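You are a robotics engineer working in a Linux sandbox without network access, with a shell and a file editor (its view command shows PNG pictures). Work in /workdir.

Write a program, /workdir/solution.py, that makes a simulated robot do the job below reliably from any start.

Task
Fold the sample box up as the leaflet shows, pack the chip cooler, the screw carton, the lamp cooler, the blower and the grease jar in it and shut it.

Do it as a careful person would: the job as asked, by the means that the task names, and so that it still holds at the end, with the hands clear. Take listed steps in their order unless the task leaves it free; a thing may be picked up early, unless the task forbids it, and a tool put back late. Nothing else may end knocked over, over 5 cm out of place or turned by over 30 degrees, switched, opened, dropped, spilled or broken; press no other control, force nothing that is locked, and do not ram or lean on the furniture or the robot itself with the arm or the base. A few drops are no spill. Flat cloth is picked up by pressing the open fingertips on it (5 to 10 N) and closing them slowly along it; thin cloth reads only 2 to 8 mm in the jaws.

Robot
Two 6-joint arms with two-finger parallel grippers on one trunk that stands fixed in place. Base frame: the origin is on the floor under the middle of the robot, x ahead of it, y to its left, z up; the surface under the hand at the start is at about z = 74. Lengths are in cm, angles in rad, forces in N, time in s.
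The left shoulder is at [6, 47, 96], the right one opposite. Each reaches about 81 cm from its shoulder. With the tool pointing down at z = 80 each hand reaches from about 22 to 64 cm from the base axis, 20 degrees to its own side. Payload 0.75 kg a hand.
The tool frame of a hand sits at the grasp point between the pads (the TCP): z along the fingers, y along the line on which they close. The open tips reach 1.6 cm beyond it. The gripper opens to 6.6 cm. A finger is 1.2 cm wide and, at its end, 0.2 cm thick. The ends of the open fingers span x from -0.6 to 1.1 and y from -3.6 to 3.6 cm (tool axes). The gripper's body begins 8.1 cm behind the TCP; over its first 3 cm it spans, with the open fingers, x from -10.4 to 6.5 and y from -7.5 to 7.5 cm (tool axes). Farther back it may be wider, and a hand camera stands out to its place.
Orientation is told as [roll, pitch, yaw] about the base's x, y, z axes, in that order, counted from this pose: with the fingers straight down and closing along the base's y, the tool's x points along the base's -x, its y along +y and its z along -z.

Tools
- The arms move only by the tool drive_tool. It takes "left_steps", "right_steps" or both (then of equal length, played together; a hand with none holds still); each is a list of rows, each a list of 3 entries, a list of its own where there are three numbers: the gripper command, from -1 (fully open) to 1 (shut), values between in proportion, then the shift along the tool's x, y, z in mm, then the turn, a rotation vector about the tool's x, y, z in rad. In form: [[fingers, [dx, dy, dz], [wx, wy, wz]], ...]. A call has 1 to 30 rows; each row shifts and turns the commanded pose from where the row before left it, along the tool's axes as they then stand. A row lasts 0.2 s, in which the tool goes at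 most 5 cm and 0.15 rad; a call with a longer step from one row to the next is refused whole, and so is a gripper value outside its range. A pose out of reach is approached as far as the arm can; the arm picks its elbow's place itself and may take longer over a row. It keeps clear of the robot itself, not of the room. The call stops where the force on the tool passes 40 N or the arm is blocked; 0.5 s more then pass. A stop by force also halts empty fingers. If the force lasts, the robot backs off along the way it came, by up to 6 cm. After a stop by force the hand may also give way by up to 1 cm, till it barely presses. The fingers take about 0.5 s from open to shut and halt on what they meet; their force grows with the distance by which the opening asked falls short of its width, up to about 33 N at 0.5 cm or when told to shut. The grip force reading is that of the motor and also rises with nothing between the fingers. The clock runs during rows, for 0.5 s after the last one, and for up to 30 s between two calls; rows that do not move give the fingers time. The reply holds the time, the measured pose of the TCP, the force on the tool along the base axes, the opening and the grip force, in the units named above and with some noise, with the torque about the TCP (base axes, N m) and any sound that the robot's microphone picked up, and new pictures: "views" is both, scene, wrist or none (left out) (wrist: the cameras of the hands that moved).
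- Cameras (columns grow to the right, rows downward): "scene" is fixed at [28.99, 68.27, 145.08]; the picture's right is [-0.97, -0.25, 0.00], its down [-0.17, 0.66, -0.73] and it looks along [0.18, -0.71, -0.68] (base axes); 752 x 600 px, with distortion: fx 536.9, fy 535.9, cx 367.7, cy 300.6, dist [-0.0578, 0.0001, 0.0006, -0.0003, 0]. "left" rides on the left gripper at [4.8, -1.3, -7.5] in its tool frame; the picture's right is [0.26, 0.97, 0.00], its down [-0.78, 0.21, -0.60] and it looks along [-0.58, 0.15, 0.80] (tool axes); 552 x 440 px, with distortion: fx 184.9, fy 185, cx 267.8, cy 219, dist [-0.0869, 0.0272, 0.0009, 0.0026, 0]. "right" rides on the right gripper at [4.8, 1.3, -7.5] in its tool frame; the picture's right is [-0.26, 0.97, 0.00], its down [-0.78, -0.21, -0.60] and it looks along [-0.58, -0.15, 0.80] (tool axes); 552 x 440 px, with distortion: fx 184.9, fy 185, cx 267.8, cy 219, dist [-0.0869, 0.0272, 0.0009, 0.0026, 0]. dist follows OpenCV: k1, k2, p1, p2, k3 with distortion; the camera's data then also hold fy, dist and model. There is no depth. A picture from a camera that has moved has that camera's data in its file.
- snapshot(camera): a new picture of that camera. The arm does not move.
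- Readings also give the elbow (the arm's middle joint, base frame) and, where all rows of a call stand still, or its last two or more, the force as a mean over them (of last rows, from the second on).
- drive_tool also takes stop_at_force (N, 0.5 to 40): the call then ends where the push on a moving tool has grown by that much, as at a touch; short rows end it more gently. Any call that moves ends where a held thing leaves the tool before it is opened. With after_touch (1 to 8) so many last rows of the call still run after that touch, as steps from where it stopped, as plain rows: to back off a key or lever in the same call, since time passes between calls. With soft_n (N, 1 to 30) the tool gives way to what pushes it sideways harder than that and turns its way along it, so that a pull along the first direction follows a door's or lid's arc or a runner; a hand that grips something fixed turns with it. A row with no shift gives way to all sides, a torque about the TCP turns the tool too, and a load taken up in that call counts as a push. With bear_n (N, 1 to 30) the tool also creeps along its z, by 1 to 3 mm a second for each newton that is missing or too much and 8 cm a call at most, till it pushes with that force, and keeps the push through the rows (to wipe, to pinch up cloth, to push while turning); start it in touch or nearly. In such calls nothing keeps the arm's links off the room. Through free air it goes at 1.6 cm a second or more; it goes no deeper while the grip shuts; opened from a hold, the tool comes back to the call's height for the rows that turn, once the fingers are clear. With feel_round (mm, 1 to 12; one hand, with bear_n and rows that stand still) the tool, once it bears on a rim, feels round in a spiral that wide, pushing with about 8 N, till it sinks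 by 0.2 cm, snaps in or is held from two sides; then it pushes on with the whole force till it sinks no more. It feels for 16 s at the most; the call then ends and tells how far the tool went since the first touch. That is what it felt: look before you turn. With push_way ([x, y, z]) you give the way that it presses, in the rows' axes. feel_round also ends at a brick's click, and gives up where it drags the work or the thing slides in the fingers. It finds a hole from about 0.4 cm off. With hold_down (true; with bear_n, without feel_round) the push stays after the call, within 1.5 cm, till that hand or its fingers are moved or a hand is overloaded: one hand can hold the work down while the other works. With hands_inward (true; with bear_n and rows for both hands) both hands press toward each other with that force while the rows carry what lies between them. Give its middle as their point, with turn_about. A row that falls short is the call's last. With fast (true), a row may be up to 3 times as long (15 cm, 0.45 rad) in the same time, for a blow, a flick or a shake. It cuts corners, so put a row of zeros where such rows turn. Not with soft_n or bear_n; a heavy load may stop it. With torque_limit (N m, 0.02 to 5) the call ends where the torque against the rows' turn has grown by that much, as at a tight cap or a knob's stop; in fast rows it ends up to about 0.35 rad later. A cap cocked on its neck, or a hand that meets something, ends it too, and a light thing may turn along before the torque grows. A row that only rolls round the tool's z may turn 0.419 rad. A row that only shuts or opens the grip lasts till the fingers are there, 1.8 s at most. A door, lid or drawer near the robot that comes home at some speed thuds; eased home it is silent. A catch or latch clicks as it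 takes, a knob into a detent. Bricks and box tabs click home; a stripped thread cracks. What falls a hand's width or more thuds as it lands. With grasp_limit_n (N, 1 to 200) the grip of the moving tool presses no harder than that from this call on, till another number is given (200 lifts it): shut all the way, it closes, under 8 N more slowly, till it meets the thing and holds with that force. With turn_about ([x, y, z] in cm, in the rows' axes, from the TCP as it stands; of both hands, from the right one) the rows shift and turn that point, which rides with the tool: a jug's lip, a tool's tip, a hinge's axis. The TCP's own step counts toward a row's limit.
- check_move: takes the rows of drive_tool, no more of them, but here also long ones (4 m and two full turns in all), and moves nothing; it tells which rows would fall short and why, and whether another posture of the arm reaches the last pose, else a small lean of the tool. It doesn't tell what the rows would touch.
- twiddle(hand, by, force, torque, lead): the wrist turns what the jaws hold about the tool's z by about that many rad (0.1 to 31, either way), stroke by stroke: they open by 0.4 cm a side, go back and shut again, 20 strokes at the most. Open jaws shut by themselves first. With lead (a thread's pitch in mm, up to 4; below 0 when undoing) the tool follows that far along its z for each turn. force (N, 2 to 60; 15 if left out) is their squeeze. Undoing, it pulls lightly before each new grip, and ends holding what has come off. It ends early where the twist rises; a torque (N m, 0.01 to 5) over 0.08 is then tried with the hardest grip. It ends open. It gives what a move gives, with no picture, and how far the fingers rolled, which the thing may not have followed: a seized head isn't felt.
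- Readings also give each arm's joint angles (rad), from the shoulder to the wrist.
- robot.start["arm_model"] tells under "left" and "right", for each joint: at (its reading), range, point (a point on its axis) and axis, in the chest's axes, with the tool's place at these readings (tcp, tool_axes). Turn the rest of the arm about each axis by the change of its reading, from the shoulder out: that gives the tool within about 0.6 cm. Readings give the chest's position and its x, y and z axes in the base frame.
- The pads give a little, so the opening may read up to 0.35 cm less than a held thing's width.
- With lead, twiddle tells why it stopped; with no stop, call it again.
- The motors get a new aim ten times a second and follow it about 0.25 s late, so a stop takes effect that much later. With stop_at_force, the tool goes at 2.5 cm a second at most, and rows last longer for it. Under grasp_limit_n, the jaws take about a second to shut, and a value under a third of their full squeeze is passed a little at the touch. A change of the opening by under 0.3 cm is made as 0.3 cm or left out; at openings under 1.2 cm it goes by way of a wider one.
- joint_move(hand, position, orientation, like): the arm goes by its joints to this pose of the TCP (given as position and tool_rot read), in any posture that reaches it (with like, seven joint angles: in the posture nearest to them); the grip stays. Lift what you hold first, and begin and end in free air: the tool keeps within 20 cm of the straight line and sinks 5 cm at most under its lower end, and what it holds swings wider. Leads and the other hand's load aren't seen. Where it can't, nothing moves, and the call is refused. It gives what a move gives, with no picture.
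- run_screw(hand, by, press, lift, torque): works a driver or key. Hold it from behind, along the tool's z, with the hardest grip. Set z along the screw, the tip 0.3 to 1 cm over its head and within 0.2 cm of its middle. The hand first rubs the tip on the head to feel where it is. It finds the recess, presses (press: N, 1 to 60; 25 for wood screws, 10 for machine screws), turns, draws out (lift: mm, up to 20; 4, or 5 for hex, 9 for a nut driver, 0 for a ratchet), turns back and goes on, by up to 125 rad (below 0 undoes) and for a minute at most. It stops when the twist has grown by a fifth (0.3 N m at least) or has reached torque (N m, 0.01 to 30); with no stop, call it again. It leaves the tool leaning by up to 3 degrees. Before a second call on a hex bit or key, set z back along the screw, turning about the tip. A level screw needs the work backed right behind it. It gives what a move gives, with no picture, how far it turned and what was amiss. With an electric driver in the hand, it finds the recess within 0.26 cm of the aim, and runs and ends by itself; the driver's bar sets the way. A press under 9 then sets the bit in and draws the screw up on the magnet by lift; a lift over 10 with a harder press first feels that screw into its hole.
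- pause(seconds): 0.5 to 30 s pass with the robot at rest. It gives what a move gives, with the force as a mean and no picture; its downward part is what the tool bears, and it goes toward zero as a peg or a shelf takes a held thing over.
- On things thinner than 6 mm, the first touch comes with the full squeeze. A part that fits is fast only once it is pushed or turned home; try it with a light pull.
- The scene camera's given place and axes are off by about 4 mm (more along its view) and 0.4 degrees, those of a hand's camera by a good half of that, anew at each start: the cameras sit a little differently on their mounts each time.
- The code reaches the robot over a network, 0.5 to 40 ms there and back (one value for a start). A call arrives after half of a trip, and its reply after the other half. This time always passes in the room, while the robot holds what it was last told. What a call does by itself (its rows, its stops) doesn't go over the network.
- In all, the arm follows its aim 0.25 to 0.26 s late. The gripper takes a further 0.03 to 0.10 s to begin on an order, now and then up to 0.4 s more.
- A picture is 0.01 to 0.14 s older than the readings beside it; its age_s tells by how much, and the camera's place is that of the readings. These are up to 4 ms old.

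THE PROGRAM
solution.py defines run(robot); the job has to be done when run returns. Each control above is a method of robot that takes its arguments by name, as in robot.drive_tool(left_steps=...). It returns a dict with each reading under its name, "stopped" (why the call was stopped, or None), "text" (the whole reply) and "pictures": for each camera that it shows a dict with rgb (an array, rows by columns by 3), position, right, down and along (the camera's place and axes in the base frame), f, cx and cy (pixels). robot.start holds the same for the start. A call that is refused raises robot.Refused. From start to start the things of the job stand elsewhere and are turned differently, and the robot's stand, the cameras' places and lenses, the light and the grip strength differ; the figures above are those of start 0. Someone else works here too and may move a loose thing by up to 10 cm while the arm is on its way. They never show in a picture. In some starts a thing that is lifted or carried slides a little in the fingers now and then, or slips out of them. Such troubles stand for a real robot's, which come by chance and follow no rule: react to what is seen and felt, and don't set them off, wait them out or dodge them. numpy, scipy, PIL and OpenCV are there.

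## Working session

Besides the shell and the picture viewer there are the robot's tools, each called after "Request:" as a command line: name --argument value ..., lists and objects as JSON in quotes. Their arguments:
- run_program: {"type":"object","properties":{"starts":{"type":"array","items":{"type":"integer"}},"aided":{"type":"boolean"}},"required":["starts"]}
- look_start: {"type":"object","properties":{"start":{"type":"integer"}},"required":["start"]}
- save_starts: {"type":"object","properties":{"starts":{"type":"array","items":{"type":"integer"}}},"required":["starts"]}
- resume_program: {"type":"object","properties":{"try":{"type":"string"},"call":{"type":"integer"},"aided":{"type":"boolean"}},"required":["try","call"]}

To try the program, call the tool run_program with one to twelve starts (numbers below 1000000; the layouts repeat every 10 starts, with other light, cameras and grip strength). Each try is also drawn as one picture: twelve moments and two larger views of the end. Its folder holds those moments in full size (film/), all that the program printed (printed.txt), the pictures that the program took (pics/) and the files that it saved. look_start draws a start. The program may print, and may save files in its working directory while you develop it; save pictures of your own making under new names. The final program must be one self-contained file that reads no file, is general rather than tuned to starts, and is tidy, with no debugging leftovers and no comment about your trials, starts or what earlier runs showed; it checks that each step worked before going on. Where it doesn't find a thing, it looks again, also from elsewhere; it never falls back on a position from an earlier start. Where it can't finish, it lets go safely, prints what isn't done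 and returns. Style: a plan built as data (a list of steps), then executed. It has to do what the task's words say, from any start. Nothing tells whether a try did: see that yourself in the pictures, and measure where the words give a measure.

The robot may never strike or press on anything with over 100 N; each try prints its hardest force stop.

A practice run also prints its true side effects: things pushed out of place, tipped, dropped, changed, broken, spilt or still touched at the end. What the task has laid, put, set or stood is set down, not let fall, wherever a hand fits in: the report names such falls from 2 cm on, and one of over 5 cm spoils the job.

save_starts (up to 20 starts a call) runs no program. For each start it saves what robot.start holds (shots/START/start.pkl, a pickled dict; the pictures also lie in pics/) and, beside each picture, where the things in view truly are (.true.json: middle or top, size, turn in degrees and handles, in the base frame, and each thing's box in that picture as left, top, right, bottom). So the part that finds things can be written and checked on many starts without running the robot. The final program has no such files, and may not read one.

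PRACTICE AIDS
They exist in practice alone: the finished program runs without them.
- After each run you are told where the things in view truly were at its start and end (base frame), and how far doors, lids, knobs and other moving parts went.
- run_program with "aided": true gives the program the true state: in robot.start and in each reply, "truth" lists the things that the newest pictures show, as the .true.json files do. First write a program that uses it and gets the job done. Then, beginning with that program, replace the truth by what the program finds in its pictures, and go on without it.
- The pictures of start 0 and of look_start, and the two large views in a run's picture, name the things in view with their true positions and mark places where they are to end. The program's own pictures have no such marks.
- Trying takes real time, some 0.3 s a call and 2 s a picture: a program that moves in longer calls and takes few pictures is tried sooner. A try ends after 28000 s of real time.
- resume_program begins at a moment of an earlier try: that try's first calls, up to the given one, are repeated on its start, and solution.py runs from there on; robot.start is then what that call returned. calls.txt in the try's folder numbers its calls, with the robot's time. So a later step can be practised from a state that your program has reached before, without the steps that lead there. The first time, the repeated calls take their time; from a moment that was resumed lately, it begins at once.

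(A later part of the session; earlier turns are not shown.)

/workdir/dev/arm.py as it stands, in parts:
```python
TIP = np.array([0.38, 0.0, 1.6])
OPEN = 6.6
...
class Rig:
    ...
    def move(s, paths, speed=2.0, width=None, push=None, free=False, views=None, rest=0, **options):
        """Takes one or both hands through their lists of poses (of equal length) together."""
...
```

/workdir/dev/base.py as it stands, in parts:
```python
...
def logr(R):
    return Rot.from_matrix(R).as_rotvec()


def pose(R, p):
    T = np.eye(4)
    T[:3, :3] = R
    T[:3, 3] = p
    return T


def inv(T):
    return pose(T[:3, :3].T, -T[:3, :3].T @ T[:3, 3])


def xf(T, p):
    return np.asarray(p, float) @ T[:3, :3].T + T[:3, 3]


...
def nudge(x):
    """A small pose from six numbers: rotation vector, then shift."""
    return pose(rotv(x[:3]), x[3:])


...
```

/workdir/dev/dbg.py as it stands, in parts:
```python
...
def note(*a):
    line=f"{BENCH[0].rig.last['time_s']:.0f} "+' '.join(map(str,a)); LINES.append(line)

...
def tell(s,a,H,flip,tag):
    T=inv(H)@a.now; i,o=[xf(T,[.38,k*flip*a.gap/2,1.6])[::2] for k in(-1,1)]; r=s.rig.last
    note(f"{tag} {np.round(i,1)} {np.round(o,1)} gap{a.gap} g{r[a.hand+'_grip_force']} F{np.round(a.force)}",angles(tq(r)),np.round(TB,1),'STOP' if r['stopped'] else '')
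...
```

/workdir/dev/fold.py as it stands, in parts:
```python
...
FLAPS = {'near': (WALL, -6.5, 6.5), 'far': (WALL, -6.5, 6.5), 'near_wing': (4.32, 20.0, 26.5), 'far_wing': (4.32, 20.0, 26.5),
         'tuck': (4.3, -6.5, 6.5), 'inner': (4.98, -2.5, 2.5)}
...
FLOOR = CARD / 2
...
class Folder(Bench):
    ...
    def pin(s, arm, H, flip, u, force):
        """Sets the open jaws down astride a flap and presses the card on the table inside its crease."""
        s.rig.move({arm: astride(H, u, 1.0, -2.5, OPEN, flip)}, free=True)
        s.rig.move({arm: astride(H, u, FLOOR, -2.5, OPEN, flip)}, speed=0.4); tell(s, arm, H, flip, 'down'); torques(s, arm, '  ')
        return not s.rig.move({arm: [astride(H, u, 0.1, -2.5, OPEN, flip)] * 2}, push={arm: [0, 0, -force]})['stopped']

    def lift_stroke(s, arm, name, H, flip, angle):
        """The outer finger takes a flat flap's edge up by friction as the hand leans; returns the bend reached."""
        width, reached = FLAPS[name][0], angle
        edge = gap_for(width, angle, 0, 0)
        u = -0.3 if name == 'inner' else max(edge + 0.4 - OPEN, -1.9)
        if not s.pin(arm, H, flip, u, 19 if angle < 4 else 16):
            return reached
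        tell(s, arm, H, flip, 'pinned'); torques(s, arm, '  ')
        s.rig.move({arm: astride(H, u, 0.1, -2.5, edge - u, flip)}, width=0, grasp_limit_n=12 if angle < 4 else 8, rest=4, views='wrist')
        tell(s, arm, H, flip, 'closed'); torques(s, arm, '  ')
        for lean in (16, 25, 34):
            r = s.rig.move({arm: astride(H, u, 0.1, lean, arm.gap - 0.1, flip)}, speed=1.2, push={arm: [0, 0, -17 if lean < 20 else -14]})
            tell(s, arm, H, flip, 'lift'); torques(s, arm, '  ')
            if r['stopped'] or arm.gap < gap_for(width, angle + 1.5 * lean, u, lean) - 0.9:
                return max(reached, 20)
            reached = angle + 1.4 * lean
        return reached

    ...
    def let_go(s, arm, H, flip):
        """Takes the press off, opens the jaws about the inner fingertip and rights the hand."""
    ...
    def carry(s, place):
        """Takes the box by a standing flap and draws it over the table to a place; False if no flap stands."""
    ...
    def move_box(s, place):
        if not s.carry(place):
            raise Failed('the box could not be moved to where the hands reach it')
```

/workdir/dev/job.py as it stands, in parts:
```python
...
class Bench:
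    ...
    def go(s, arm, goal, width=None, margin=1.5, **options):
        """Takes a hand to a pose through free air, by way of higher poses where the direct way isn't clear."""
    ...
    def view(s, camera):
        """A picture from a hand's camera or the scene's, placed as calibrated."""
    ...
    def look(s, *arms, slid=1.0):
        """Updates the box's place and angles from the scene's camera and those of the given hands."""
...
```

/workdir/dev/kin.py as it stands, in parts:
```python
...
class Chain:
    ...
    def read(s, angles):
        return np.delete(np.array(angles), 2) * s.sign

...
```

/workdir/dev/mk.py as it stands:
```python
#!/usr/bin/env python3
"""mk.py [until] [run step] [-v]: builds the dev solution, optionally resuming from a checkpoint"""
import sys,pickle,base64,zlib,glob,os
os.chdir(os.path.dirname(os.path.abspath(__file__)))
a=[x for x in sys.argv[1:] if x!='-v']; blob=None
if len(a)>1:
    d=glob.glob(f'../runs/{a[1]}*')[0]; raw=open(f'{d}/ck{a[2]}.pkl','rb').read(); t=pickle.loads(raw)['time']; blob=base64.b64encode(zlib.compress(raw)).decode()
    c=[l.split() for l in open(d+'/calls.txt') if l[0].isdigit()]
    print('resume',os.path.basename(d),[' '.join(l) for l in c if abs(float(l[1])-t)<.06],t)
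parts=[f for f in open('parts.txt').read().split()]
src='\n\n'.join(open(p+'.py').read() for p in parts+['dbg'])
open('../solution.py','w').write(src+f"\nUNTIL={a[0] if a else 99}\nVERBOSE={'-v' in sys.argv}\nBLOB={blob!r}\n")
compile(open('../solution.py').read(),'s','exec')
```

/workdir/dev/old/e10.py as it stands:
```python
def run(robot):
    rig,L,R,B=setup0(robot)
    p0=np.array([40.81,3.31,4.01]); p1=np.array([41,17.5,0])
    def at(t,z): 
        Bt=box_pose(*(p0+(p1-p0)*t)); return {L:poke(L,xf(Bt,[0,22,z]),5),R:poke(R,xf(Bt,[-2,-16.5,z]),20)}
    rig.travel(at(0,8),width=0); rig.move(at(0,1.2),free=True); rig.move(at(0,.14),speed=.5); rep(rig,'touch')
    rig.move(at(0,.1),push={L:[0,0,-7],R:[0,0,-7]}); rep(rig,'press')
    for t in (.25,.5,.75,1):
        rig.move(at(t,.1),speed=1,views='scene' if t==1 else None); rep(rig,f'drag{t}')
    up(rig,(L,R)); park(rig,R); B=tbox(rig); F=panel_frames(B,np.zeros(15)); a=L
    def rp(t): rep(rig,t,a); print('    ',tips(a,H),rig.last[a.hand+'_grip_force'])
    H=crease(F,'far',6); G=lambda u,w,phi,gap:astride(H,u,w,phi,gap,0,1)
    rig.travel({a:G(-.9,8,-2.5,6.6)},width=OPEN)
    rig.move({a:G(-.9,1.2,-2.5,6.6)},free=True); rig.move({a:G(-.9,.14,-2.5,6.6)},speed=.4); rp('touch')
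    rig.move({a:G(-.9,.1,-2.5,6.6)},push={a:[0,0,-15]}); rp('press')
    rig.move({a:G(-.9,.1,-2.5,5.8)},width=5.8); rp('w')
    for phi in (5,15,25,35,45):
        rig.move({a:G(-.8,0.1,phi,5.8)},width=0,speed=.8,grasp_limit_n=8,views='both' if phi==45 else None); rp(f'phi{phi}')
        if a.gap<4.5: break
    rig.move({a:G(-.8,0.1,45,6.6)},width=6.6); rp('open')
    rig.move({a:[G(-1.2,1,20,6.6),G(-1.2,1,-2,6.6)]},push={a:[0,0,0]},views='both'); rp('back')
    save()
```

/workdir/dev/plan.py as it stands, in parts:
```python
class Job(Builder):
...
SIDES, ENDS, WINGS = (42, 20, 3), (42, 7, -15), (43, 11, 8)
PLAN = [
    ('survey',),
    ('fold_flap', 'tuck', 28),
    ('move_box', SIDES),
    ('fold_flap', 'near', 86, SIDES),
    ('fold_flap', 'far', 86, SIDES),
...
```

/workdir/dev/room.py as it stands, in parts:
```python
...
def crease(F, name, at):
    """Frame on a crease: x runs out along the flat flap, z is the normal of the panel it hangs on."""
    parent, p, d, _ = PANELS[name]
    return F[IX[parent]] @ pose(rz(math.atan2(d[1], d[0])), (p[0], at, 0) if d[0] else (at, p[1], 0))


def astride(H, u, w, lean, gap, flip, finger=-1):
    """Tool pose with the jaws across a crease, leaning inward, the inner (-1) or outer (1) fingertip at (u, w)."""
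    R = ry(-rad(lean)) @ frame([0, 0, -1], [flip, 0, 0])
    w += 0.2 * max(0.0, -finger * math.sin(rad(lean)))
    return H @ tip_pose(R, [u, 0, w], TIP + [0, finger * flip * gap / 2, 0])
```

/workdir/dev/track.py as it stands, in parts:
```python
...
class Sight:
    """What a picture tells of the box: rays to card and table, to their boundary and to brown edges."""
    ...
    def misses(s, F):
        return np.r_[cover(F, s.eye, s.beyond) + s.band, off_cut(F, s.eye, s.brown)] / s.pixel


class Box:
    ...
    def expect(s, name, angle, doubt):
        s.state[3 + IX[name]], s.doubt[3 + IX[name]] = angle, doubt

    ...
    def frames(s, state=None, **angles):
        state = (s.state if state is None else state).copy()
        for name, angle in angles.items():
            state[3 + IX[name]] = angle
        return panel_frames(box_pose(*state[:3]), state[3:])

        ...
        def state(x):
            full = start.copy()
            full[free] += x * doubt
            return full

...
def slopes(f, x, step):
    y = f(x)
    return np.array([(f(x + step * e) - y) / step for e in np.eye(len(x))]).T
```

Request:
resume_program --try "027_start1" --call 169 --aided true

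```text
start 1: the program ran to its end; ended at 303 s after 33 calls; force stops 0; side effects: none; picture: runs/031_start1/film.png
truly, at the start (base frame, cm): sample box middle [42.0, 3.9, 74.1], turned 13.0 degrees; chip cooler middle [36.5, -21.9, 75.2], turned -65.0 degrees; sample box inside top [42.0, 4.0, 74.3], turned 13.0 degrees; screw carton middle [42.6, -34.2, 75.1], turned -107.0 degrees; lamp cooler middle [46.3, -25.4, 75.2], turned -98.0 degrees; blower middle [60.3, -19.6, 75.0], turned -125.0 degrees; grease jar middle [57.0, -35.9, 75.4], turned -105.0 degrees; sample box left side middle [29.6, 1.0, 74.1], turned to 0.0 degrees (shut 90.0, open 0.0); sample box left back ear middle [27.1, 11.9, 74.1], turned to 0.0 degrees (shut 90.0, open 0.0); sample box left front ear middle [32.1, -9.9, 74.1], turned to -0.0 degrees (shut 90.0, open 0.0); sample box back wall middle [39.5, 14.8, 74.1], turned to -0.0 degrees (shut 90.0, open 0.0); sample box front wall middle [44.5, -7.1, 74.1], turned to -0.0 degrees (shut 90.0, open 0.0); sample box wall top middle [45.2, -9.9, 74.1], turned to -0.0 degrees (shut 90.0, open 0.0); sample box left lid wing middle [25.6, 23.0, 74.1], turned to 0.0 degrees (shut 90.0, open 0.0); sample box inner wall middle [45.8, -12.6, 74.1], turned to -0.0 degrees (shut 90.0, open 0.0); sample box lid middle [37.1, 25.3, 74.1], turned to -0.0 degrees (shut 90.0, open 0.0)
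truly, at the end (base frame, cm): sample box middle [40.8, 20.5, 74.1], turned 5.0 degrees; chip cooler middle [36.5, -22.4, 75.2], turned -69.0 degrees; sample box inside top [40.8, 20.6, 74.3], turned 5.0 degrees; screw carton middle [42.6, -34.2, 75.1], turned -107.0 degrees; lamp cooler middle [46.3, -25.4, 75.2], turned -98.0 degrees; blower middle [60.3, -19.6, 75.0], turned -125.0 degrees; grease jar middle [57.0, -35.9, 75.4], turned -105.0 degrees; sample box right side middle [53.5, 21.6, 74.2], turned to 0.1 degrees (shut 90.0, open 0.0); sample box right back ear middle [52.5, 32.7, 74.2], turned to 0.1 degrees (shut 90.0, open 0.0); sample box back wall middle [39.8, 31.6, 74.1], turned to -0.0 degrees (shut 90.0, open 0.0); sample box right front ear middle [54.5, 10.4, 74.2], turned to 0.6 degrees (shut 90.0, open 0.0); sample box right lid wing middle [50.5, 43.7, 74.2], turned to 0.1 degrees (shut 90.0, open 0.0); sample box front wall middle [41.8, 9.3, 74.2], turned to 0.3 degrees (shut 90.0, open 0.0); sample box wall top middle [42.1, 6.4, 74.2], turned to 0.1 degrees (shut 90.0, open 0.0); sample box lid middle [38.9, 42.3, 74.1], turned to -0.0 degrees (shut 90.0, open 0.0); sample box left side middle [30.4, 19.5, 76.7], turned to 83.0 degrees (shut 90.0, open 0.0)
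truly, parts that move: sample box left side turns from 90 (shut) to 0 (open) degrees: 0 at the start, 0 to 84.1 on the way, 83 at the end; sample box left back ear turns from 90 (shut) to 0 (open) degrees: 0 at the start, -8.3 to 0 on the way, -8.3 at the end; sample box left front ear turns from 90 (shut) to 0 (open) degrees: -0 at the start, -8.3 to -0 on the way, -8.3 at the end; sample box back wall turns from 90 (shut) to 0 (open) degrees: -0 at the start, -0 to -0 on the way, -0 at the end; sample box front wall turns from 90 (shut) to 0 (open) degrees: -0 at the start, -0 to 0.7 on the way, 0.3 at the end; sample box wall top turns from 90 (shut) to 0 (open) degrees: -0 at the start, -0 to 0.1 on the way, 0.1 at the end; sample box left lid wing turns from 90 (shut) to 0 (open) degrees: 0 at the start, 0 to 0.1 on the way, 0.1 at the end; sample box inner wall turns from 90 (shut) to 0 (open) degrees: -0 at the start, -0 to -0 on the way, 0 at the end
FAILED the far flap does not stay up
```

```bash
cd /workdir; dev/n
```

```text
/workdir/runs/031_start1
268 == 4 fold_flap far 86 (42, 20, 3)
270 look#0 349 0.78 [45.9 20.4 8.7] n84 T35 | d[-0.4 -0. -0.3] n83 nF-8 nB-8 T35
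270 carry ('near', (0.0), -1) 0.0
278 look#1 304 0.80 [42. 20.5 3.6] n84 T35 | d[-0.3 -0.1 -0.4] n83 nF-8 nB-8 T35
278 stance far 4.3 1 0.5
281 look#2 436 0.89 [42. 20.6 3.7] n84 T35 | d[-0.3 -0. -0.3] n83 nF-8 nB-8 T35
284 down [-1. 0.2] [5.5 -0.1] gap6.54 g0.1 F[-13. 6. 6.] n83 nF-8 nB-8 T35 [42.3 20.6 4.] 
284 tau [0.1 -0.26 3.44 -0.03 3.07 -0.06] K*dq [-0.03 1.08 2.07 0.01 0.29 -0.05] g [5.3 2. 0.3 0.2] way [1. 1. -1. -1. -1. 1.] lever [-53. -26.] err [3. 4. -10. -3. 12. 
285 pinned [-0.9 0.1] [5.6 -0.2] gap6.44 g0.0 F[9. -4. 26.] n83 nF-8 nB-8 T35 [42.3 20.6 4.] 
285 tau [-0.14 -15.85 -10.35 0.53 -2.19 -0.06] K*dq [0.03 -8.93 -2.75 0.08 0.11 -0.02] g [5.3 2. 0.3 0.2] way [1. 1. -1. -1. -1. 1.] lever [-53. -26.] err [4. 5. -9. -6. 6.
286 closed [-0.9 0.1] [4.9 -0.2] gap5.76 g12.2 F[22. -8. 11.] n83 nF-8 nB-8 T35 [42.1 20.6 4.] 
286 tau [0.92 -9.81 -10.23 0. -4.05 -0.04] K*dq [0.33 -0.68 -3.76 0.04 -0.2 0.03] g [5.3 2. 0.3 0.2] way [-1. -1. 1. -1. -1. -1.] lever [-53. -26.] err [5. -2. 4. -10.
288 lift [-1.2 0.1] [2.5 1.] gap3.82 g0.0 F[10. -3. 13.] n83 nF-8 nB-8 T35 [41.4 20.5 4.] 
288 tau [0.92 -8.04 -7.05 0.59 -1.93 -0.02] K*dq [0.27 -0.02 -2.76 0.01 0.13 0.06] g [5. 2.1 0.1 0.5] way [-1. -1. 1. 1. -1. -1.] lever [-51. -28.] err [4. -1. 8. -44. 28. 
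292 look#3 435 0.89 [41.1 20.5 4.5] n83 T35 | d[-0.2 -0. 0.5] n83 nF-8 nB-8 T35
295 down [-1. 0.2] [5.6 -0.1] gap6.55 g0.0 F[-15. 8. 6.] n83 nF-8 nB-8 T35 [41.3 20.5 4.] 
295 tau [0.26 0.54 4.7 0.13 3.69 -0.03] K*dq [-0.03 1.01 2.34 0.01 0.19 0.02] g [5.2 2. 0.3 0.2] way [1. 1. -1. -1. -1. 1.] lever [-52. -26.] err [3. 3. -8. -4. 8. 5.]
296 pinned [-0.9 0.1] [5.6 -0.2] gap6.55 g0.0 F[-3. 1. 23.] n83 nF-8 nB-8 T35 [41.3 20.5 4.] 
296 tau [-0.25 -11.66 -5. 0.22 0.47 -0.07] K*dq [-0.01 -8.46 -2.95 0.09 0.18 -0.02] g [5.2 2. 0.3 0.2] way [1. 1. -1. -1. -1. 1.] lever [-52. -26.] err [3. 5. -10. -5.
298 closed [-0.7 0.1] [5. -0.1] gap5.78 g9.9 F[19. -7. 11.] n83 nF-8 nB-8 T35 [41.3 20.5 4.] 
298 tau [0.95 -9.15 -9.29 0.1 -3.35 -0.02] K*dq [0.32 -0.79 -3.25 0.03 -0.42 0.06] g [5.2 2. 0.3 0.2] way [-1. -1. 1. -1. -1. -1.] lever [-52. -26.] err [5. -3. 5. -10. -10. 
300 lift [-1. 0.2] [2.4 1.] gap3.55 g0.0 F[7. -2. 9.] n83 nF-8 nB-8 T35 [40.8 20.5 5.] 
300 tau [0.32 -6.02 -5.22 0.42 -1.61 0.05] K*dq [0.25 0.13 -2.54 -0.06 0.09 0.12] g [4.9 2. 0.1 0.5] way [-1. -1. 1. 1. -1. -1.] lever [-51. -27.] err [4. -1. 8. -51. 25. 
```

```bash
cd /workdir/dev; cp /tmp/fold_clean.py fold.py; cat > x1.py <<'E'
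def xstroke(s, name, at, flip, leans, press=19, S=12, speed=1.2, u=-1.1):
    arm=s.left
    s.go(arm, astride(crease(s.box.frames(), name, at), -3, 9, 0, OPEN, flip), width=OPEN, rest=1)
    s.look(arm); H=crease(s.box.frames(), name, at); note('--',at,flip,leans,press,S,speed,np.round(arm.q,2))
    edge=FLAPS[name][0]
    s.pin(arm,H,flip,u,press)
    s.rig.move({arm: astride(H, u, 0.1, -2.5, edge - u, flip)}, width=0, grasp_limit_n=S, rest=4); tell(s, arm, H, flip, 'closed')
    for lean in leans:
        s.rig.move({arm: astride(H, u, 0.1, lean, arm.gap - 0.1, flip)}, speed=speed)
        T=inv(H)@arm.now
        tell(s, arm, H, flip, f'lift{lean} {np.round(np.degrees(logr((inv(H)@arm.now)[:3,:3]@(inv(H)@arm.aim)[:3,:3].T)),1)} y{T[1,3]:.1f}')
        if arm.gap<4.6: break
    s.let_go(arm,H,flip); s.box.expect(name,2,5)
def exp(s):
    s.move_box(SIDES)
    xstroke(s,'far',4.3,1,[0,2,4,6,9,12,16])
    xstroke(s,'far',4.3,1,[6,16],speed=0.5)
    xstroke(s,'far',4.3,1,[16],press=25)
    xstroke(s,'far',4.3,-1,[6,16])
Job.exp=exp
PLAN[4]=('exp',)
E
echo "base kin cam model arm see track room job fold walls plan x1" > parts.txt; ./mk.py 5 027 4
```

```text
resume 027_start1 ['168 267.8 s drive_tool', '169 267.8 s snapshot'] 267.8
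```

Request:
resume_program --try "027_start1" --call 169 --aided true

```text
start 1: the program ran to its end; ended at 338 s after 58 calls; force stops 0; side effects: none; picture: runs/032_start1/film.png
truly, at the start (base frame, cm): sample box middle [42.0, 3.9, 74.1], turned 13.0 degrees; chip cooler middle [36.5, -21.9, 75.2], turned -65.0 degrees; sample box inside top [42.0, 4.0, 74.3], turned 13.0 degrees; screw carton middle [42.6, -34.2, 75.1], turned -107.0 degrees; lamp cooler middle [46.3, -25.4, 75.2], turned -98.0 degrees; blower middle [60.3, -19.6, 75.0], turned -125.0 degrees; grease jar middle [57.0, -35.9, 75.4], turned -105.0 degrees; sample box left side middle [29.6, 1.0, 74.1], turned to 0.0 degrees (shut 90.0, open 0.0); sample box left back ear middle [27.1, 11.9, 74.1], turned to 0.0 degrees (shut 90.0, open 0.0); sample box left front ear middle [32.1, -9.9, 74.1], turned to -0.0 degrees (shut 90.0, open 0.0); sample box back wall middle [39.5, 14.8, 74.1], turned to -0.0 degrees (shut 90.0, open 0.0); sample box front wall middle [44.5, -7.1, 74.1], turned to -0.0 degrees (shut 90.0, open 0.0); sample box wall top middle [45.2, -9.9, 74.1], turned to -0.0 degrees (shut 90.0, open 0.0); sample box left lid wing middle [25.6, 23.0, 74.1], turned to 0.0 degrees (shut 90.0, open 0.0); sample box inner wall middle [45.8, -12.6, 74.1], turned to -0.0 degrees (shut 90.0, open 0.0); sample box lid middle [37.1, 25.3, 74.1], turned to -0.0 degrees (shut 90.0, open 0.0)
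truly, at the end (base frame, cm): sample box middle [39.2, 20.3, 74.2], turned 6.0 degrees; chip cooler middle [36.5, -22.4, 75.2], turned -69.0 degrees; sample box inside top [39.2, 20.5, 74.3], turned 6.0 degrees; screw carton middle [42.6, -34.2, 75.1], turned -107.0 degrees; lamp cooler middle [46.3, -25.4, 75.2], turned -98.0 degrees; blower middle [60.3, -19.6, 75.0], turned -125.0 degrees; grease jar middle [57.0, -35.9, 75.4], turned -105.0 degrees; sample box right side middle [51.9, 21.7, 74.2], turned to 0.5 degrees (shut 90.0, open 0.0); sample box right back ear middle [50.6, 32.8, 74.2], turned to 0.1 degrees (shut 90.0, open 0.0); sample box back wall middle [38.0, 31.5, 74.2], turned to 0.0 degrees (shut 90.0, open 0.0); sample box right front ear middle [53.1, 10.5, 74.2], turned to 0.5 degrees (shut 90.0, open 0.0); sample box right lid wing middle [48.4, 43.7, 74.2], turned to 0.1 degrees (shut 90.0, open 0.0); sample box front wall middle [40.4, 9.2, 74.2], turned to 0.2 degrees (shut 90.0, open 0.0); sample box lid middle [36.8, 42.1, 74.1], turned to -0.0 degrees (shut 90.0, open 0.0); sample box left side middle [28.8, 19.2, 76.7], turned to 82.6 degrees (shut 90.0, open 0.0); sample box left back ear middle [27.2, 30.2, 76.6], turned to -8.3 degrees (shut 90.0, open 0.0)
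truly, parts that move: sample box left side turns from 90 (shut) to 0 (open) degrees: 0 at the start, 0 to 84.2 on the way, 82.6 at the end; sample box left back ear turns from 90 (shut) to 0 (open) degrees: 0 at the start, -8.3 to 0 on the way, -8.3 at the end; sample box left front ear turns from 90 (shut) to 0 (open) degrees: -0 at the start, -8.3 to -0 on the way, -8.3 at the end; sample box back wall turns from 90 (shut) to 0 (open) degrees: -0 at the start, -0.3 to -0 on the way, 0 at the end; sample box front wall turns from 90 (shut) to 0 (open) degrees: -0 at the start, -0 to 0.5 on the way, 0.2 at the end; sample box wall top turns from 90 (shut) to 0 (open) degrees: -0 at the start, -0 to 0.1 on the way, 0.1 at the end; sample box left lid wing turns from 90 (shut) to 0 (open) degrees: 0 at the start, 0 to 0.1 on the way, 0.1 at the end; sample box inner wall turns from 90 (shut) to 0 (open) degrees: -0 at the start, -0 to -0 on the way, 0 at the end
```

```bash
cd /workdir; dev/n | sed 's/n8. nF-8 nB-8//; s/T35//'
```

```text
/workdir/runs/032_start1
268 == 4 exp
270 look#0 332 0.76 [45.9 20.4 8.7] n84  | d[-0.4 -0. -0.3]  T35
270 carry ('near', (0.0), -1) 0.0
278 look#1 310 0.80 [41.9 20.4 3.3] n84  | d[-0.3 -0.1 0.3]  T35
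281 look#2 445 0.89 [42. 20.4 3.4] n84  | d[-0.2 -0.1 0.4]  T35
281 -- 4.3 1 [0, 2, 4, 6, 9, 12, 16] 19 12 1.2 [-0.47 0.67 1.29 0.04 1.16 1.]
286 closed [-0.9 0.1] [4.9 -0.1] gap5.78 g10.0 F[22. -7. 11.]   [42.1 20.5 3.] 
288 lift0 [-0.4 0.4 0.7] y-0.1 [-1.1 0.1] [4.5 0.1] gap5.57 g9.9 F[21. -7. 11.] n83 f3 nF-8 nB-8  [41.7 20.5 3.] 
289 lift2 [-0.6 0.6 0.8] y-0.1 [-1.1 0.1] [4.2 0.2] gap5.34 g12.5 F[19. -6. 10.] n83 f4 nF-8 nB-8  [41.5 20.5 4.] 
291 lift4 [0.1 2.4 0.9] y-0.1 [-1.1 0.1] [1.9 0.2] gap2.96 g4.3 F[-2. 2. 18.]   [41.1 20.5 4.] 
295 look#3 433 0.88 [41. 20.5 4.] n83  | d[-0.3 -0. -0.]  T35
295 -- 4.3 1 [6, 16] 19 12 0.5 [-0.46 0.67 1.3 0.03 1.15 1.]
300 closed [-0.9 0.1] [4.9 -0.1] gap5.72 g9.8 F[13. -4. 10.]   [41.1 20.5 4.] 
303 lift6 [0.2 2.9 0.8] y-0.3 [-0.5 0.1] [0.7 0.2] gap1.23 g4.9 F[-2. -1. 20.]   [40.5 20.5 4.] 
307 look#4 434 0.86 [40.4 20.4 4.5] n83  | d[-0.3 0. 0.5]  T35
307 -- 4.3 1 [16] 25 12 1.2 [-0.47 0.63 1.36 0.03 1.12 0.99]
313 closed [-0.9 0.1] [5. -0.2] gap5.93 g9.8 F[23. -9. 13.]   [40.7 20.4 4.] 
314 lift16 [-0.8 3.6 3.] y-0.1 [-1.4 0.1] [2.4 1.] gap3.9 g0.1 F[13. -5. 16.]   [39.9 20.3 5.] 
326 look#5 491 0.83 [39.6 20.3 5.5] n83 T36 | d[-0.3 0. 0.5]  
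326 -- 4.3 -1 [6, 16] 19 12 1.2 [-0.46 0.61 1.41 0.04 1.1 -2.16]
332 closed [-0.8 0.1] [5. -0.1] gap5.83 g9.7 F[14. -5. 10.]   [39.9 20.3 5.] 
334 lift6 [0.6 2.3 0.3] y0.6 [-1. 0.1] [2. 0.3] gap3.0 g3.4 F[-0. -0. 19.]   [39.2 20.4 6.] 
```

```bash
cd /workdir/dev; cat > x1.py <<'E'
def campose(s,arm,H,tag):
    v=s.view(arm.hand); sg=Sight(v); F=s.box.frames(); T0=v.T.copy(); piv=pose(np.eye(3),xf(arm.now,TIP))
    def res(x,sc):
        D=piv@nudge(x*[.01,.01,.01,1,1,1])@inv(piv)
        m=sg.misses(inv(D)@F)/sc
        return np.r_[.5*m/np.sqrt(1+m*m/4),x*[.3,.3,.3,2,2,2]]
    x=np.zeros(6)
    for sc in (6,3,1.2): x=least_squares(res,x,args=(sc,),jac=lambda c,sc:slopes(lambda y:res(y,sc),c,.01),max_nfev=12).x
    J=slopes(lambda y:res(y,1.2),x,.02); sd=np.sqrt(np.diag(np.linalg.inv(J.T@J)))
    R=H[:3,:3].T; note(tag,'cam rot',np.round(R@x[:3]*.573,1),'sh',np.round(R@x[3:],2),'sd',np.round(sd[:3]*.573,1),len(sg.edge),'read',np.round(np.degrees(logr((inv(H)@arm.now)[:3,:3]@(inv(H)@arm.aim)[:3,:3].T)),1))
def xstroke(s, name, at, flip, l0, leans, press=19, S=12, speed=1.2, u=-1.1):
    arm=s.left
    s.go(arm, astride(crease(s.box.frames(), name, at), -3, 9, 0, OPEN, flip), width=OPEN, rest=1)
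    s.look(arm); H=crease(s.box.frames(), name, at); note('--',at,flip,l0,leans,press,S,speed,np.round(arm.q,2))
    edge=FLAPS[name][0]
    s.rig.move({arm: astride(H, u, 1.0, l0, OPEN, flip)}, free=True, rest=1); campose(s,arm,H,'free')
    s.rig.move({arm: astride(H, u, FLOOR, l0, OPEN, flip)}, speed=0.4)
    s.rig.move({arm: [astride(H, u, 0.1, l0, OPEN, flip)] * 2}, push={arm: [0, 0, -press]},rest=1); campose(s,arm,H,'pinned')
    s.rig.move({arm: astride(H, u, 0.1, l0, edge - u, flip)}, width=0, grasp_limit_n=S, rest=4); tell(s, arm, H, flip, 'closed'); campose(s,arm,H,'closed')
    for lean in leans:
        s.rig.move({arm: astride(H, u, 0.1, lean, arm.gap - 0.1, flip)}, speed=speed)
        tell(s, arm, H, flip, f'lift{lean}')
        if arm.gap<4.6: break
    s.let_go(arm,H,flip); s.box.expect(name,2,5)
def exp(s):
    s.move_box(SIDES)
    xstroke(s,'far',4.3,1,-2.5,[16])
    xstroke(s,'far',4.3,1,-4,[16])
    xstroke(s,'far',4.3,1,-5.5,[16])
    xstroke(s,'near_wing',22,-1,-2.5,[16],u=-1.9)
Job.exp=exp
PLAN[4]=('exp',)
E
./mk.py 5 027 4
```

```text
resume 027_start1 ['168 267.8 s drive_tool', '169 267.8 s snapshot'] 267.8
```

Request:
resume_program --try "027_start1" --call 169 --aided true

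```text
start 1: the program ran to its end; ended at 332 s after 71 calls; force stops 1, the hardest at 40 N; side effects: none; picture: runs/033_start1/film.png
truly, at the start (base frame, cm): sample box middle [42.0, 3.9, 74.1], turned 13.0 degrees; chip cooler middle [36.5, -21.9, 75.2], turned -65.0 degrees; sample box inside top [42.0, 4.0, 74.3], turned 13.0 degrees; screw carton middle [42.6, -34.2, 75.1], turned -107.0 degrees; lamp cooler middle [46.3, -25.4, 75.2], turned -98.0 degrees; blower middle [60.3, -19.6, 75.0], turned -125.0 degrees; grease jar middle [57.0, -35.9, 75.4], turned -105.0 degrees; sample box left side middle [29.6, 1.0, 74.1], turned to 0.0 degrees (shut 90.0, open 0.0); sample box left back ear middle [27.1, 11.9, 74.1], turned to 0.0 degrees (shut 90.0, open 0.0); sample box left front ear middle [32.1, -9.9, 74.1], turned to -0.0 degrees (shut 90.0, open 0.0); sample box back wall middle [39.5, 14.8, 74.1], turned to -0.0 degrees (shut 90.0, open 0.0); sample box front wall middle [44.5, -7.1, 74.1], turned to -0.0 degrees (shut 90.0, open 0.0); sample box wall top middle [45.2, -9.9, 74.1], turned to -0.0 degrees (shut 90.0, open 0.0); sample box left lid wing middle [25.6, 23.0, 74.1], turned to 0.0 degrees (shut 90.0, open 0.0); sample box inner wall middle [45.8, -12.6, 74.1], turned to -0.0 degrees (shut 90.0, open 0.0); sample box lid middle [37.1, 25.3, 74.1], turned to -0.0 degrees (shut 90.0, open 0.0)
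truly, at the end (base frame, cm): sample box middle [37.6, 20.0, 74.2], turned 6.0 degrees; chip cooler middle [36.5, -22.4, 75.2], turned -69.0 degrees; sample box inside top [37.6, 20.1, 74.3], turned 6.0 degrees; screw carton middle [42.6, -34.2, 75.1], turned -107.0 degrees; lamp cooler middle [46.3, -25.4, 75.2], turned -98.0 degrees; blower middle [60.3, -19.6, 75.0], turned -125.0 degrees; grease jar middle [57.0, -35.9, 75.4], turned -105.0 degrees; sample box left lid wing middle [23.7, 40.9, 74.2], turned to 0.1 degrees (shut 90.0, open 0.0); sample box left back ear middle [25.6, 29.9, 76.6], turned to -8.3 degrees (shut 90.0, open 0.0); sample box lid middle [35.3, 41.8, 74.1], turned to 0.0 degrees (shut 90.0, open 0.0); sample box lid flap middle [34.3, 51.6, 75.4], turned to 34.8 degrees (shut 90.0, open 0.0); sample box back wall middle [36.4, 31.1, 74.2], turned to 0.0 degrees (shut 90.0, open 0.0); sample box left side middle [27.1, 18.9, 76.7], turned to 82.3 degrees (shut 90.0, open 0.0); sample box right lid wing middle [46.9, 43.3, 74.2], turned to 0.1 degrees (shut 90.0, open 0.0); sample box right back ear middle [49.1, 32.4, 74.2], turned to 0.3 degrees (shut 90.0, open 0.0); sample box left front ear middle [27.9, 7.7, 76.6], turned to -8.3 degrees (shut 90.0, open 0.0)
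truly, parts that move: sample box left side turns from 90 (shut) to 0 (open) degrees: 0 at the start, 0 to 84.1 on the way, 82.3 at the end; sample box left back ear turns from 90 (shut) to 0 (open) degrees: 0 at the start, -8.3 to 0 on the way, -8.3 at the end; sample box left front ear turns from 90 (shut) to 0 (open) degrees: -0 at the start, -8.3 to -0 on the way, -8.3 at the end; sample box back wall turns from 90 (shut) to 0 (open) degrees: -0 at the start, -0.1 to -0 on the way, 0 at the end; sample box front wall turns from 90 (shut) to 0 (open) degrees: -0 at the start, -0 to 0.7 on the way, 0 at the end; sample box wall top turns from 90 (shut) to 0 (open) degrees: -0 at the start, -0 to 0.1 on the way, 0.1 at the end; sample box left lid wing turns from 90 (shut) to 0 (open) degrees: 0 at the start, 0 to 0.1 on the way, 0.1 at the end; sample box inner wall turns from 90 (shut) to 0 (open) degrees: -0 at the start, -0 to -0 on the way, 0 at the end
SHORT ["row 5 (row 5: the arm would meet the robot's body; short by 0.4 cm and 0.0 rad)"]
SHORT ["row 1 (row 1: the arm would meet the robot's body; short by 0.4 cm and 0.0 rad)"]
SHORT ["row 1 (row 1: the arm would meet the robot's body; short by 1.6 cm and 0.0 rad)"]
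SHORT ["row 1 (row 1: the arm would meet the robot's body; short by 1.3 cm and 0.017 rad)"]
```

```bash
cd /workdir; dev/n | sed 's/n8. nF-8 nB-8//; s/T35//' | tail -n +4
```

```text
270 carry ('near', (0.0), -1) 0.0
278 look#1 305 0.82 [42. 20.5 3.7] n84  | d[-0.3 -0.1 -0.3]  T35
281 look#2 454 0.91 [42. 20.6 3.8] n84  | d[-0.3 0. -0.2]  T35
281 -- 4.3 1 -2.5 [16] 19 12 1.2 [-0.46 0.66 1.29 0.03 1.15 1.]
283 free cam rot [0.2 -0.6 0.] sh [-0.07 0.06 0.03] sd [0.2 0.7 0.1] 356 read [-0.1 0.4 -0.1]
285 pinned cam rot [0.5 -0.5 0.1] sh [-0.08 -0.18 0.09] sd [0.2 0.7 0.1] 353 read [-0.2 0.1 0.2]
287 closed [-0.8 0.1] [4.6 -0.1] gap5.45 g5.9 F[4. -1. 10.]   [41.9 20.7 4.] 
287 closed cam rot [0.3 -0.5 0.] sh [0.37 -0.2 0.07] sd [0.2 0.8 0.1] 333 read [-0.5 0.1 0.2]
289 lift16 [-1. 0.1] [1.6 0.7] gap2.7 g0.1 F[7. -1. 12.]   [41.2 20.6 5.] 
293 look#3 438 0.89 [40.7 20.5 4.6] n83  | d[-0.3 0. -0.4]  T35
293 -- 4.3 1 -4 [16] 19 12 1.2 [-0.46 0.66 1.3 0.03 1.15 1.]
295 free cam rot [0.1 -0.1 0.] sh [-0.02 -0.03 0.02] sd [0.2 0.7 0.1] 353 read [0.2 0.4 -0.1]
298 pinned cam rot [0.3 -0. 0.1] sh [-0.07 -0.13 0.09] sd [0.2 0.7 0.1] 353 read [-0.2 0.2 0.3]
299 closed [0. 0.1] [4.8 -0.2] gap4.75 g8.8 F[21. -6. 10.]   [40.7 20.6 4.] 
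299 closed cam rot [0.3 -0.3 0.1] sh [0.22 -0.19 0.04] sd [0.2 0.9 0.1] 323 read [-0.5 -0.7 -0.2]
302 lift16 [-0.4 0.1] [-0.4 0.1] gap0.0 g20.6 F[2. -2. 11.]   [39.8 20.3 6.] 
306 look#4 385 0.85 [39.5 20.2 6.5] n83 f-1  | d[-0.3 -0.1 0.5]  T35
306 -- 4.3 1 -5.5 [16] 19 12 1.2 [-0.47 0.63 1.37 0.03 1.12 0.98]
308 free cam rot [0.2 0.3 0.] sh [-0.02 -0.13 0.01] sd [0.2 0.7 0.1] 356 read [0. 0.3 -0.1]
310 pinned cam rot [0.3 0.2 0.] sh [-0.03 -0.17 0.07] sd [0.2 0.7 0.1] 350 read [-0.1 -0. -0.]
312 closed [0.2 0.1] [4.1 -0.2] gap3.9 g3.1 F[8. -1. 9.]   [38.8 20.3 6.] 
312 closed cam rot [0.3 0.1 -0.] sh [0.89 -0.22 0.04] sd [0.2 1.1 0.1] 306 read [-0.3 -0.8 -0.3]
314 lift16 [-0.3 0.1] [-0. 0.2] gap0.23 g0.0 F[11. -5. 9.]   [38.1 20.2 7.] 
320 look#5 539 0.76 [37.8 20.2 6.9] n83 f1 T36 | d[-0.4 0. -0.1]  
320 -- 22 -1 -2.5 [16] 19 12 1.2 [-0.31 -0.16 2.54 0.03 0.73 1.1]
323 free cam rot [-0.1 -0.3 0.3] sh [-0.03 0.03 0.19] sd [0.1 0.2 0.1] 291 read [0. 0. 0.]
326 pinned cam rot [-0.2 -0.3 0.3] sh [-0.04 0.05 0.21] sd [0.1 0.2 0.1] 301 read [0. 0. 0.]
327 closed [-0.7 1.2] [3.2 1.] gap3.9 g0.0 F[-0. 0. 5.]   [38.2 20.2 7.] 
327 closed cam rot [-0.2 -0.3 0.3] sh [-0.03 0.05 0.2] sd [0.1 0.1 0.1] 554 read [0. 0. 0.]
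329 lift16 [-0.2 0.6] [0.3 0.7] gap0.57 g0.1 F[-9. 1. 4.]   [38.2 20.2 7.] 
330 STOP row 2 (left hand)
```

```bash
cd /workdir/dev; cat > x1.py <<'E'
def xstroke(s, name, at, flip, l0, leans, press=19, S=12, speed=1.2, u=-1.1, fx=0):
    arm=s.left
    if np.abs(s.box.state[:3]-SIDES).max()>3: s.carry(SIDES)
    s.go(arm, astride(crease(s.box.frames(), name, at), -3, 9, 0, OPEN, flip), width=OPEN, rest=1)
    s.look(arm); H=crease(s.box.frames(), name, at); note('--',at,flip,l0,leans,'press',press,'S',S,speed,fx)
    edge=FLAPS[name][0]
    s.rig.move({arm: astride(H, u, 1.0, l0, OPEN, flip)}, free=True)
    s.rig.move({arm: astride(H, u, FLOOR, l0, OPEN, flip)}, speed=0.4)
    s.rig.move({arm: [astride(H, u, 0.1, l0, OPEN, flip)] * 2}, push={arm: H[:3,:3]@[fx, 0, -press]})
    s.rig.move({arm: astride(H, u, 0.1, l0, edge - u, flip)}, width=0, grasp_limit_n=S, rest=4); tell(s, arm, H, flip, 'closed')
    for lean in leans:
        s.rig.move({arm: astride(H, u, 0.1, lean, arm.gap - 0.1, flip)}, speed=speed)
        tell(s, arm, H, flip, f'lift{lean}')
        if arm.gap<4.6: break
    s.let_go(arm,H,flip); s.box.expect(name,0,3)
def exp(s):
    xstroke(s,'far',4.3,1,-2.5,[4,9,9])
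    xstroke(s,'far',4.3,1,-1.5,[4,9,9])
    xstroke(s,'far',4.3,1,-2,[4,9,9],S=8)
    xstroke(s,'far',4.3,1,-2,[4,9,9],press=30)
    xstroke(s,'far',4.3,1,-2,[4,9,9],press=30,S=18)
    xstroke(s,'far',4.3,1,-2,[4,9,9],press=25,S=8)
    xstroke(s,'far',0,1,-2,[4,9,9],press=25,S=12)
    xstroke(s,'far',4.3,1,-2,[4,9,9],press=22,fx=-4)
Job.exp=exp
PLAN[4]=('exp',)
E
./mk.py 5 027 4
```

```text
resume 027_start1 ['168 267.8 s drive_tool', '169 267.8 s snapshot'] 267.8
```

Request:
resume_program --try "027_start1" --call 169 --aided true

```text
start 1: the program ran to its end; ended at 424 s after 131 calls; force stops 1, the hardest at 40 N; side effects: none; picture: runs/034_start1/film.png
truly, at the start (base frame, cm): sample box middle [42.0, 3.9, 74.1], turned 13.0 degrees; chip cooler middle [36.5, -21.9, 75.2], turned -65.0 degrees; sample box inside top [42.0, 4.0, 74.3], turned 13.0 degrees; screw carton middle [42.6, -34.2, 75.1], turned -107.0 degrees; lamp cooler middle [46.3, -25.4, 75.2], turned -98.0 degrees; blower middle [60.3, -19.6, 75.0], turned -125.0 degrees; grease jar middle [57.0, -35.9, 75.4], turned -105.0 degrees; sample box left side middle [29.6, 1.0, 74.1], turned to 0.0 degrees (shut 90.0, open 0.0); sample box left back ear middle [27.1, 11.9, 74.1], turned to 0.0 degrees (shut 90.0, open 0.0); sample box left front ear middle [32.1, -9.9, 74.1], turned to -0.0 degrees (shut 90.0, open 0.0); sample box back wall middle [39.5, 14.8, 74.1], turned to -0.0 degrees (shut 90.0, open 0.0); sample box front wall middle [44.5, -7.1, 74.1], turned to -0.0 degrees (shut 90.0, open 0.0); sample box wall top middle [45.2, -9.9, 74.1], turned to -0.0 degrees (shut 90.0, open 0.0); sample box left lid wing middle [25.6, 23.0, 74.1], turned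 to 0.0 degrees (shut 90.0, open 0.0); sample box inner wall middle [45.8, -12.6, 74.1], turned to -0.0 degrees (shut 90.0, open 0.0); sample box lid middle [37.1, 25.3, 74.1], turned to -0.0 degrees (shut 90.0, open 0.0)
truly, at the end (base frame, cm): sample box middle [36.3, 19.4, 74.2], turned 5.0 degrees; chip cooler middle [36.5, -22.4, 75.2], turned -69.0 degrees; sample box inside top [36.3, 19.6, 74.3], turned 5.0 degrees; screw carton middle [42.6, -34.2, 75.1], turned -107.0 degrees; lamp cooler middle [46.3, -25.4, 75.2], turned -98.0 degrees; blower middle [60.3, -19.6, 75.0], turned -125.0 degrees; grease jar middle [57.0, -35.9, 75.4], turned -105.0 degrees; sample box right side middle [48.9, 20.6, 74.1], turned to -0.0 degrees (shut 90.0, open 0.0); sample box right back ear middle [47.9, 31.8, 74.2], turned to 0.3 degrees (shut 90.0, open 0.0); sample box right front ear middle [50.0, 9.4, 74.2], turned to 0.3 degrees (shut 90.0, open 0.0); sample box back wall middle [35.2, 30.6, 74.2], turned to 0.0 degrees (shut 90.0, open 0.0); sample box right lid wing middle [45.8, 42.7, 74.2], turned to 0.1 degrees (shut 90.0, open 0.0); sample box front wall middle [37.3, 8.3, 74.2], turned to 0.0 degrees (shut 90.0, open 0.0); sample box lid middle [34.2, 41.3, 74.2], turned to -0.0 degrees (shut 90.0, open 0.0); sample box wall top middle [37.6, 5.4, 74.2], turned to 0.0 degrees (shut 90.0, open 0.0); sample box left side middle [25.8, 18.5, 76.7], turned to 82.4 degrees (shut 90.0, open 0.0)
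truly, parts that move: sample box left side turns from 90 (shut) to 0 (open) degrees: 0 at the start, 0 to 84.1 on the way, 82.4 at the end; sample box left back ear turns from 90 (shut) to 0 (open) degrees: 0 at the start, -8.3 to 0 on the way, -8.3 at the end; sample box left front ear turns from 90 (shut) to 0 (open) degrees: -0 at the start, -8.3 to -0 on the way, -8.3 at the end; sample box back wall turns from 90 (shut) to 0 (open) degrees: -0 at the start, -0.1 to 0.3 on the way, 0 at the end; sample box front wall turns from 90 (shut) to 0 (open) degrees: -0 at the start, -0 to 0.5 on the way, 0 at the end; sample box wall top turns from 90 (shut) to 0 (open) degrees: -0 at the start, -0 to 0.1 on the way, 0 at the end; sample box left lid wing turns from 90 (shut) to 0 (open) degrees: 0 at the start, 0 to 0.1 on the way, 0.1 at the end; sample box inner wall turns from 90 (shut) to 0 (open) degrees: -0 at the start, -0 to -0 on the way, 0 at the end
```

```bash
cd /workdir; dev/n | sed -E 's/n[78]. //; s/nF-. nB-.//; s/T3.//' | grep -v look | tail -n +3
```

```text
270 carry ('near', (0.0), -1) 0.0
281 -- 4.3 1 -2.5 [4, 9, 9] press 19 S 12 1.2 0
286 closed [-0.8 0.1] [4.8 -0.1] gap5.6 g12.1 F[16. -6. 12.]   [41.9 20.4 3.] 
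288 lift4 [-1. 0.1] [4. 0.4] gap5.0 g11.2 F[20. -6. 10.] f5   [41.2 20.5 4.] 
289 lift9 [-1. 0.1] [1.6 0.4] gap2.62 g1.0 F[3. -2. 16.]   [41. 20.4 4.] 
293 -- 4.3 1 -1.5 [4, 9, 9] press 19 S 12 1.2 0
299 closed [-0.9 0.1] [4.9 -0.1] gap5.81 g12.4 F[11. -2. 9.]   [40.9 20.4 4.] 
300 lift4 [-1.1 0.1] [4.2 0.4] gap5.3 g12.3 F[15. -3. 8.] f5   [40.2 20.4 5.] 
301 lift9 [-1.1 0.1] [1.6 0.4] gap2.68 g1.4 F[3. -1. 17.]   [40. 20.4 5.] 
306 -- 4.3 1 -2 [4, 9, 9] press 19 S 8 1.2 0
311 closed [-1. 0.1] [5. -0.1] gap6.0 g7.3 F[19. -7. 8.] f1   [40. 20.3 5.] 
313 lift4 [-1.3 0.1] [4.5 0.5] gap5.83 g6.9 F[20. -7. 10.] f7   [39.5 20.3 5.] 
314 lift9 [-1.5 0.1] [4.2 0.9] gap5.74 g7.6 F[16. -4. 8.] f11   [39.3 20.3 6.] 
315 lift9 [-1.5 0.1] [4.2 0.9] gap5.74 g7.0 F[15. -4. 9.] f11   [39.3 20.3 6.] 
319 -- 4.3 1 -2 [4, 9, 9] press 30 S 12 1.2 0
325 closed [-1. 0.1] [4.8 -0.1] gap5.87 g12.7 F[24. -9. 16.]   [39. 20.3 6.] 
326 lift4 [-1.4 0.1] [4.2 0.4] gap5.62 g12.8 F[21. -7. 20.] f6   [38.4 20.3 7.] 
327 lift9 [-1.6 0.1] [3.3 0.7] gap4.92 g0.1 F[19. -4. 20.]   [38.2 20.2 7.] 
328 lift9 [-1.6 0.1] [1.3 0.4] gap2.91 g0.2 F[10. -3. 24.]   [38.2 20.2 7.] 
336 carry ('tuck', (0.0), 1) 0.0
355 carry ('near', (0.0), 1) 0.0
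375 -- 4.3 1 -2 [4, 9, 9] press 30 S 18 1.2 0
378 STOP row 2 (left hand)
380 closed [1.7 1.] [3.3 1.] gap1.65 g0.2 F[19. -10. -6.]   [42.2 19.9 3.] 
382 lift4 [0.1 1.2] [0.1 1.2] gap0.0 g9.3 F[15. -8. -5.]   [42.2 19.9 3.] 
386 -- 4.3 1 -2 [4, 9, 9] press 25 S 8 1.2 0
392 closed [-1. 0.1] [5. -0.1] gap6.04 g7.2 F[22. -7. 14.]   [42. 19.9 3.] 
393 lift4 [-1.4 0.1] [4.6 0.4] gap5.95 g6.8 F[22. -8. 14.] f7   [41.6 19.9 3.] 
395 lift9 [-1.6 0.1] [4.2 0.9] gap5.89 g6.5 F[21. -6. 15.] f11   [41.3 19.9 4.] 
396 lift9 [-1.6 0.1] [4.2 0.9] gap5.89 g6.9 F[22. -6. 13.] f11   [41.3 19.9 4.] 
400 -- 0 1 -2 [4, 9, 9] press 25 S 12 1.2 0
405 closed [-1.2 0.1] [4.7 -0.1] gap5.89 g9.9 F[22. -10. 13.]   [41. 19.9 4.] 
407 lift4 [-1.5 0.1] [4.1 0.4] gap5.57 g9.8 F[20. -7. 15.] f6   [40.4 19.9 4.] 
408 lift9 [-1.7 0.1] [3.7 0.8] gap5.43 g10.2 F[22. -7. 14.] f10   [40.1 19.9 4.] 
409 lift9 [-1.7 0.1] [3.7 0.8] gap5.43 g10.1 F[22. -7. 14.] f10   [40. 19.9 4.] 
413 -- 4.3 1 -2 [4, 9, 9] press 22 S 12 1.2 -4
419 closed [-1.6 0.2] [3.5 -0.2] gap5.09 g4.2 F[20. -4. 13.]   [37.8 19.9 3.] 
420 lift4 [-2.4 0.1] [2.1 0.2] gap4.46 g12.8 F[18. -4. 14.] f3   [36.6 19.4 5.] 
```

```bash
cd /workdir/dev; rm x1.py; echo "base kin cam model arm see track room job fold walls plan" > parts.txt; python - <<'E'
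s=open('fold.py').read()
s=s.replace("grasp_limit_n=12 if angle < 4 else 8","grasp_limit_n=8")
open('fold.py','w').write(s)
E
./mk.py 7 027 4
```

```text
resume 027_start1 ['168 267.8 s drive_tool', '169 267.8 s snapshot'] 267.8
```

Request:
resume_program --try "027_start1" --call 169 --aided true

```text
start 1: the program ran to its end; ended at 521 s after 218 calls; force stops 0; side effects: none; picture: runs/035_start1/film.png
truly, at the start (base frame, cm): sample box middle [42.0, 3.9, 74.1], turned 13.0 degrees; chip cooler middle [36.5, -21.9, 75.2], turned -65.0 degrees; sample box inside top [42.0, 4.0, 74.3], turned 13.0 degrees; screw carton middle [42.6, -34.2, 75.1], turned -107.0 degrees; lamp cooler middle [46.3, -25.4, 75.2], turned -98.0 degrees; blower middle [60.3, -19.6, 75.0], turned -125.0 degrees; grease jar middle [57.0, -35.9, 75.4], turned -105.0 degrees; sample box left side middle [29.6, 1.0, 74.1], turned to 0.0 degrees (shut 90.0, open 0.0); sample box left back ear middle [27.1, 11.9, 74.1], turned to 0.0 degrees (shut 90.0, open 0.0); sample box left front ear middle [32.1, -9.9, 74.1], turned to -0.0 degrees (shut 90.0, open 0.0); sample box back wall middle [39.5, 14.8, 74.1], turned to -0.0 degrees (shut 90.0, open 0.0); sample box front wall middle [44.5, -7.1, 74.1], turned to -0.0 degrees (shut 90.0, open 0.0); sample box wall top middle [45.2, -9.9, 74.1], turned to -0.0 degrees (shut 90.0, open 0.0); sample box left lid wing middle [25.6, 23.0, 74.1], turned to 0.0 degrees (shut 90.0, open 0.0); sample box inner wall middle [45.8, -12.6, 74.1], turned to -0.0 degrees (shut 90.0, open 0.0); sample box lid middle [37.1, 25.3, 74.1], turned to -0.0 degrees (shut 90.0, open 0.0)
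truly, at the end (base frame, cm): sample box middle [40.1, 19.5, 74.2], turned 3.0 degrees; chip cooler middle [36.5, -22.4, 75.2], turned -69.0 degrees; sample box inside top [40.1, 19.7, 74.3], turned 3.0 degrees; screw carton middle [42.6, -34.2, 75.1], turned -107.0 degrees; lamp cooler middle [46.3, -25.4, 75.2], turned -98.0 degrees; blower middle [60.3, -19.6, 75.0], turned -125.0 degrees; grease jar middle [57.0, -35.9, 75.4], turned -105.0 degrees; sample box right side middle [52.8, 20.1, 74.2], turned to 0.1 degrees (shut 90.0, open 0.0); sample box right back ear middle [52.2, 31.3, 74.2], turned to 0.1 degrees (shut 90.0, open 0.0); sample box right front ear middle [53.4, 8.9, 74.2], turned to 0.4 degrees (shut 90.0, open 0.0); sample box back wall middle [39.6, 30.7, 74.2], turned to 0.0 degrees (shut 90.0, open 0.0); sample box right lid wing middle [50.7, 42.3, 74.2], turned to 0.1 degrees (shut 90.0, open 0.0); sample box front wall middle [40.7, 8.3, 74.2], turned to 0.1 degrees (shut 90.0, open 0.0); sample box wall top middle [40.8, 5.4, 74.2], turned to 0.1 degrees (shut 90.0, open 0.0); sample box lid middle [39.0, 41.4, 74.1], turned to -0.0 degrees (shut 90.0, open 0.0); sample box left side middle [29.6, 19.0, 76.7], turned to 82.0 degrees (shut 90.0, open 0.0)
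truly, parts that move: sample box left side turns from 90 (shut) to 0 (open) degrees: 0 at the start, 0 to 84.3 on the way, 82 at the end; sample box left back ear turns from 90 (shut) to 0 (open) degrees: 0 at the start, -8.3 to 0 on the way, -8.3 at the end; sample box left front ear turns from 90 (shut) to 0 (open) degrees: -0 at the start, -8.3 to -0 on the way, -8.3 at the end; sample box back wall turns from 90 (shut) to 0 (open) degrees: -0 at the start, -0.7 to 0.1 on the way, 0 at the end; sample box front wall turns from 90 (shut) to 0 (open) degrees: -0 at the start, -0 to 0.5 on the way, 0.1 at the end; sample box wall top turns from 90 (shut) to 0 (open) degrees: -0 at the start, -0 to 0.1 on the way, 0.1 at the end; sample box left lid wing turns from 90 (shut) to 0 (open) degrees: 0 at the start, 0 to 0.1 on the way, 0.1 at the end; sample box inner wall turns from 90 (shut) to 0 (open) degrees: -0 at the start, -0 to -0 on the way, 0 at the end
FAILED the far flap does not stay up
```

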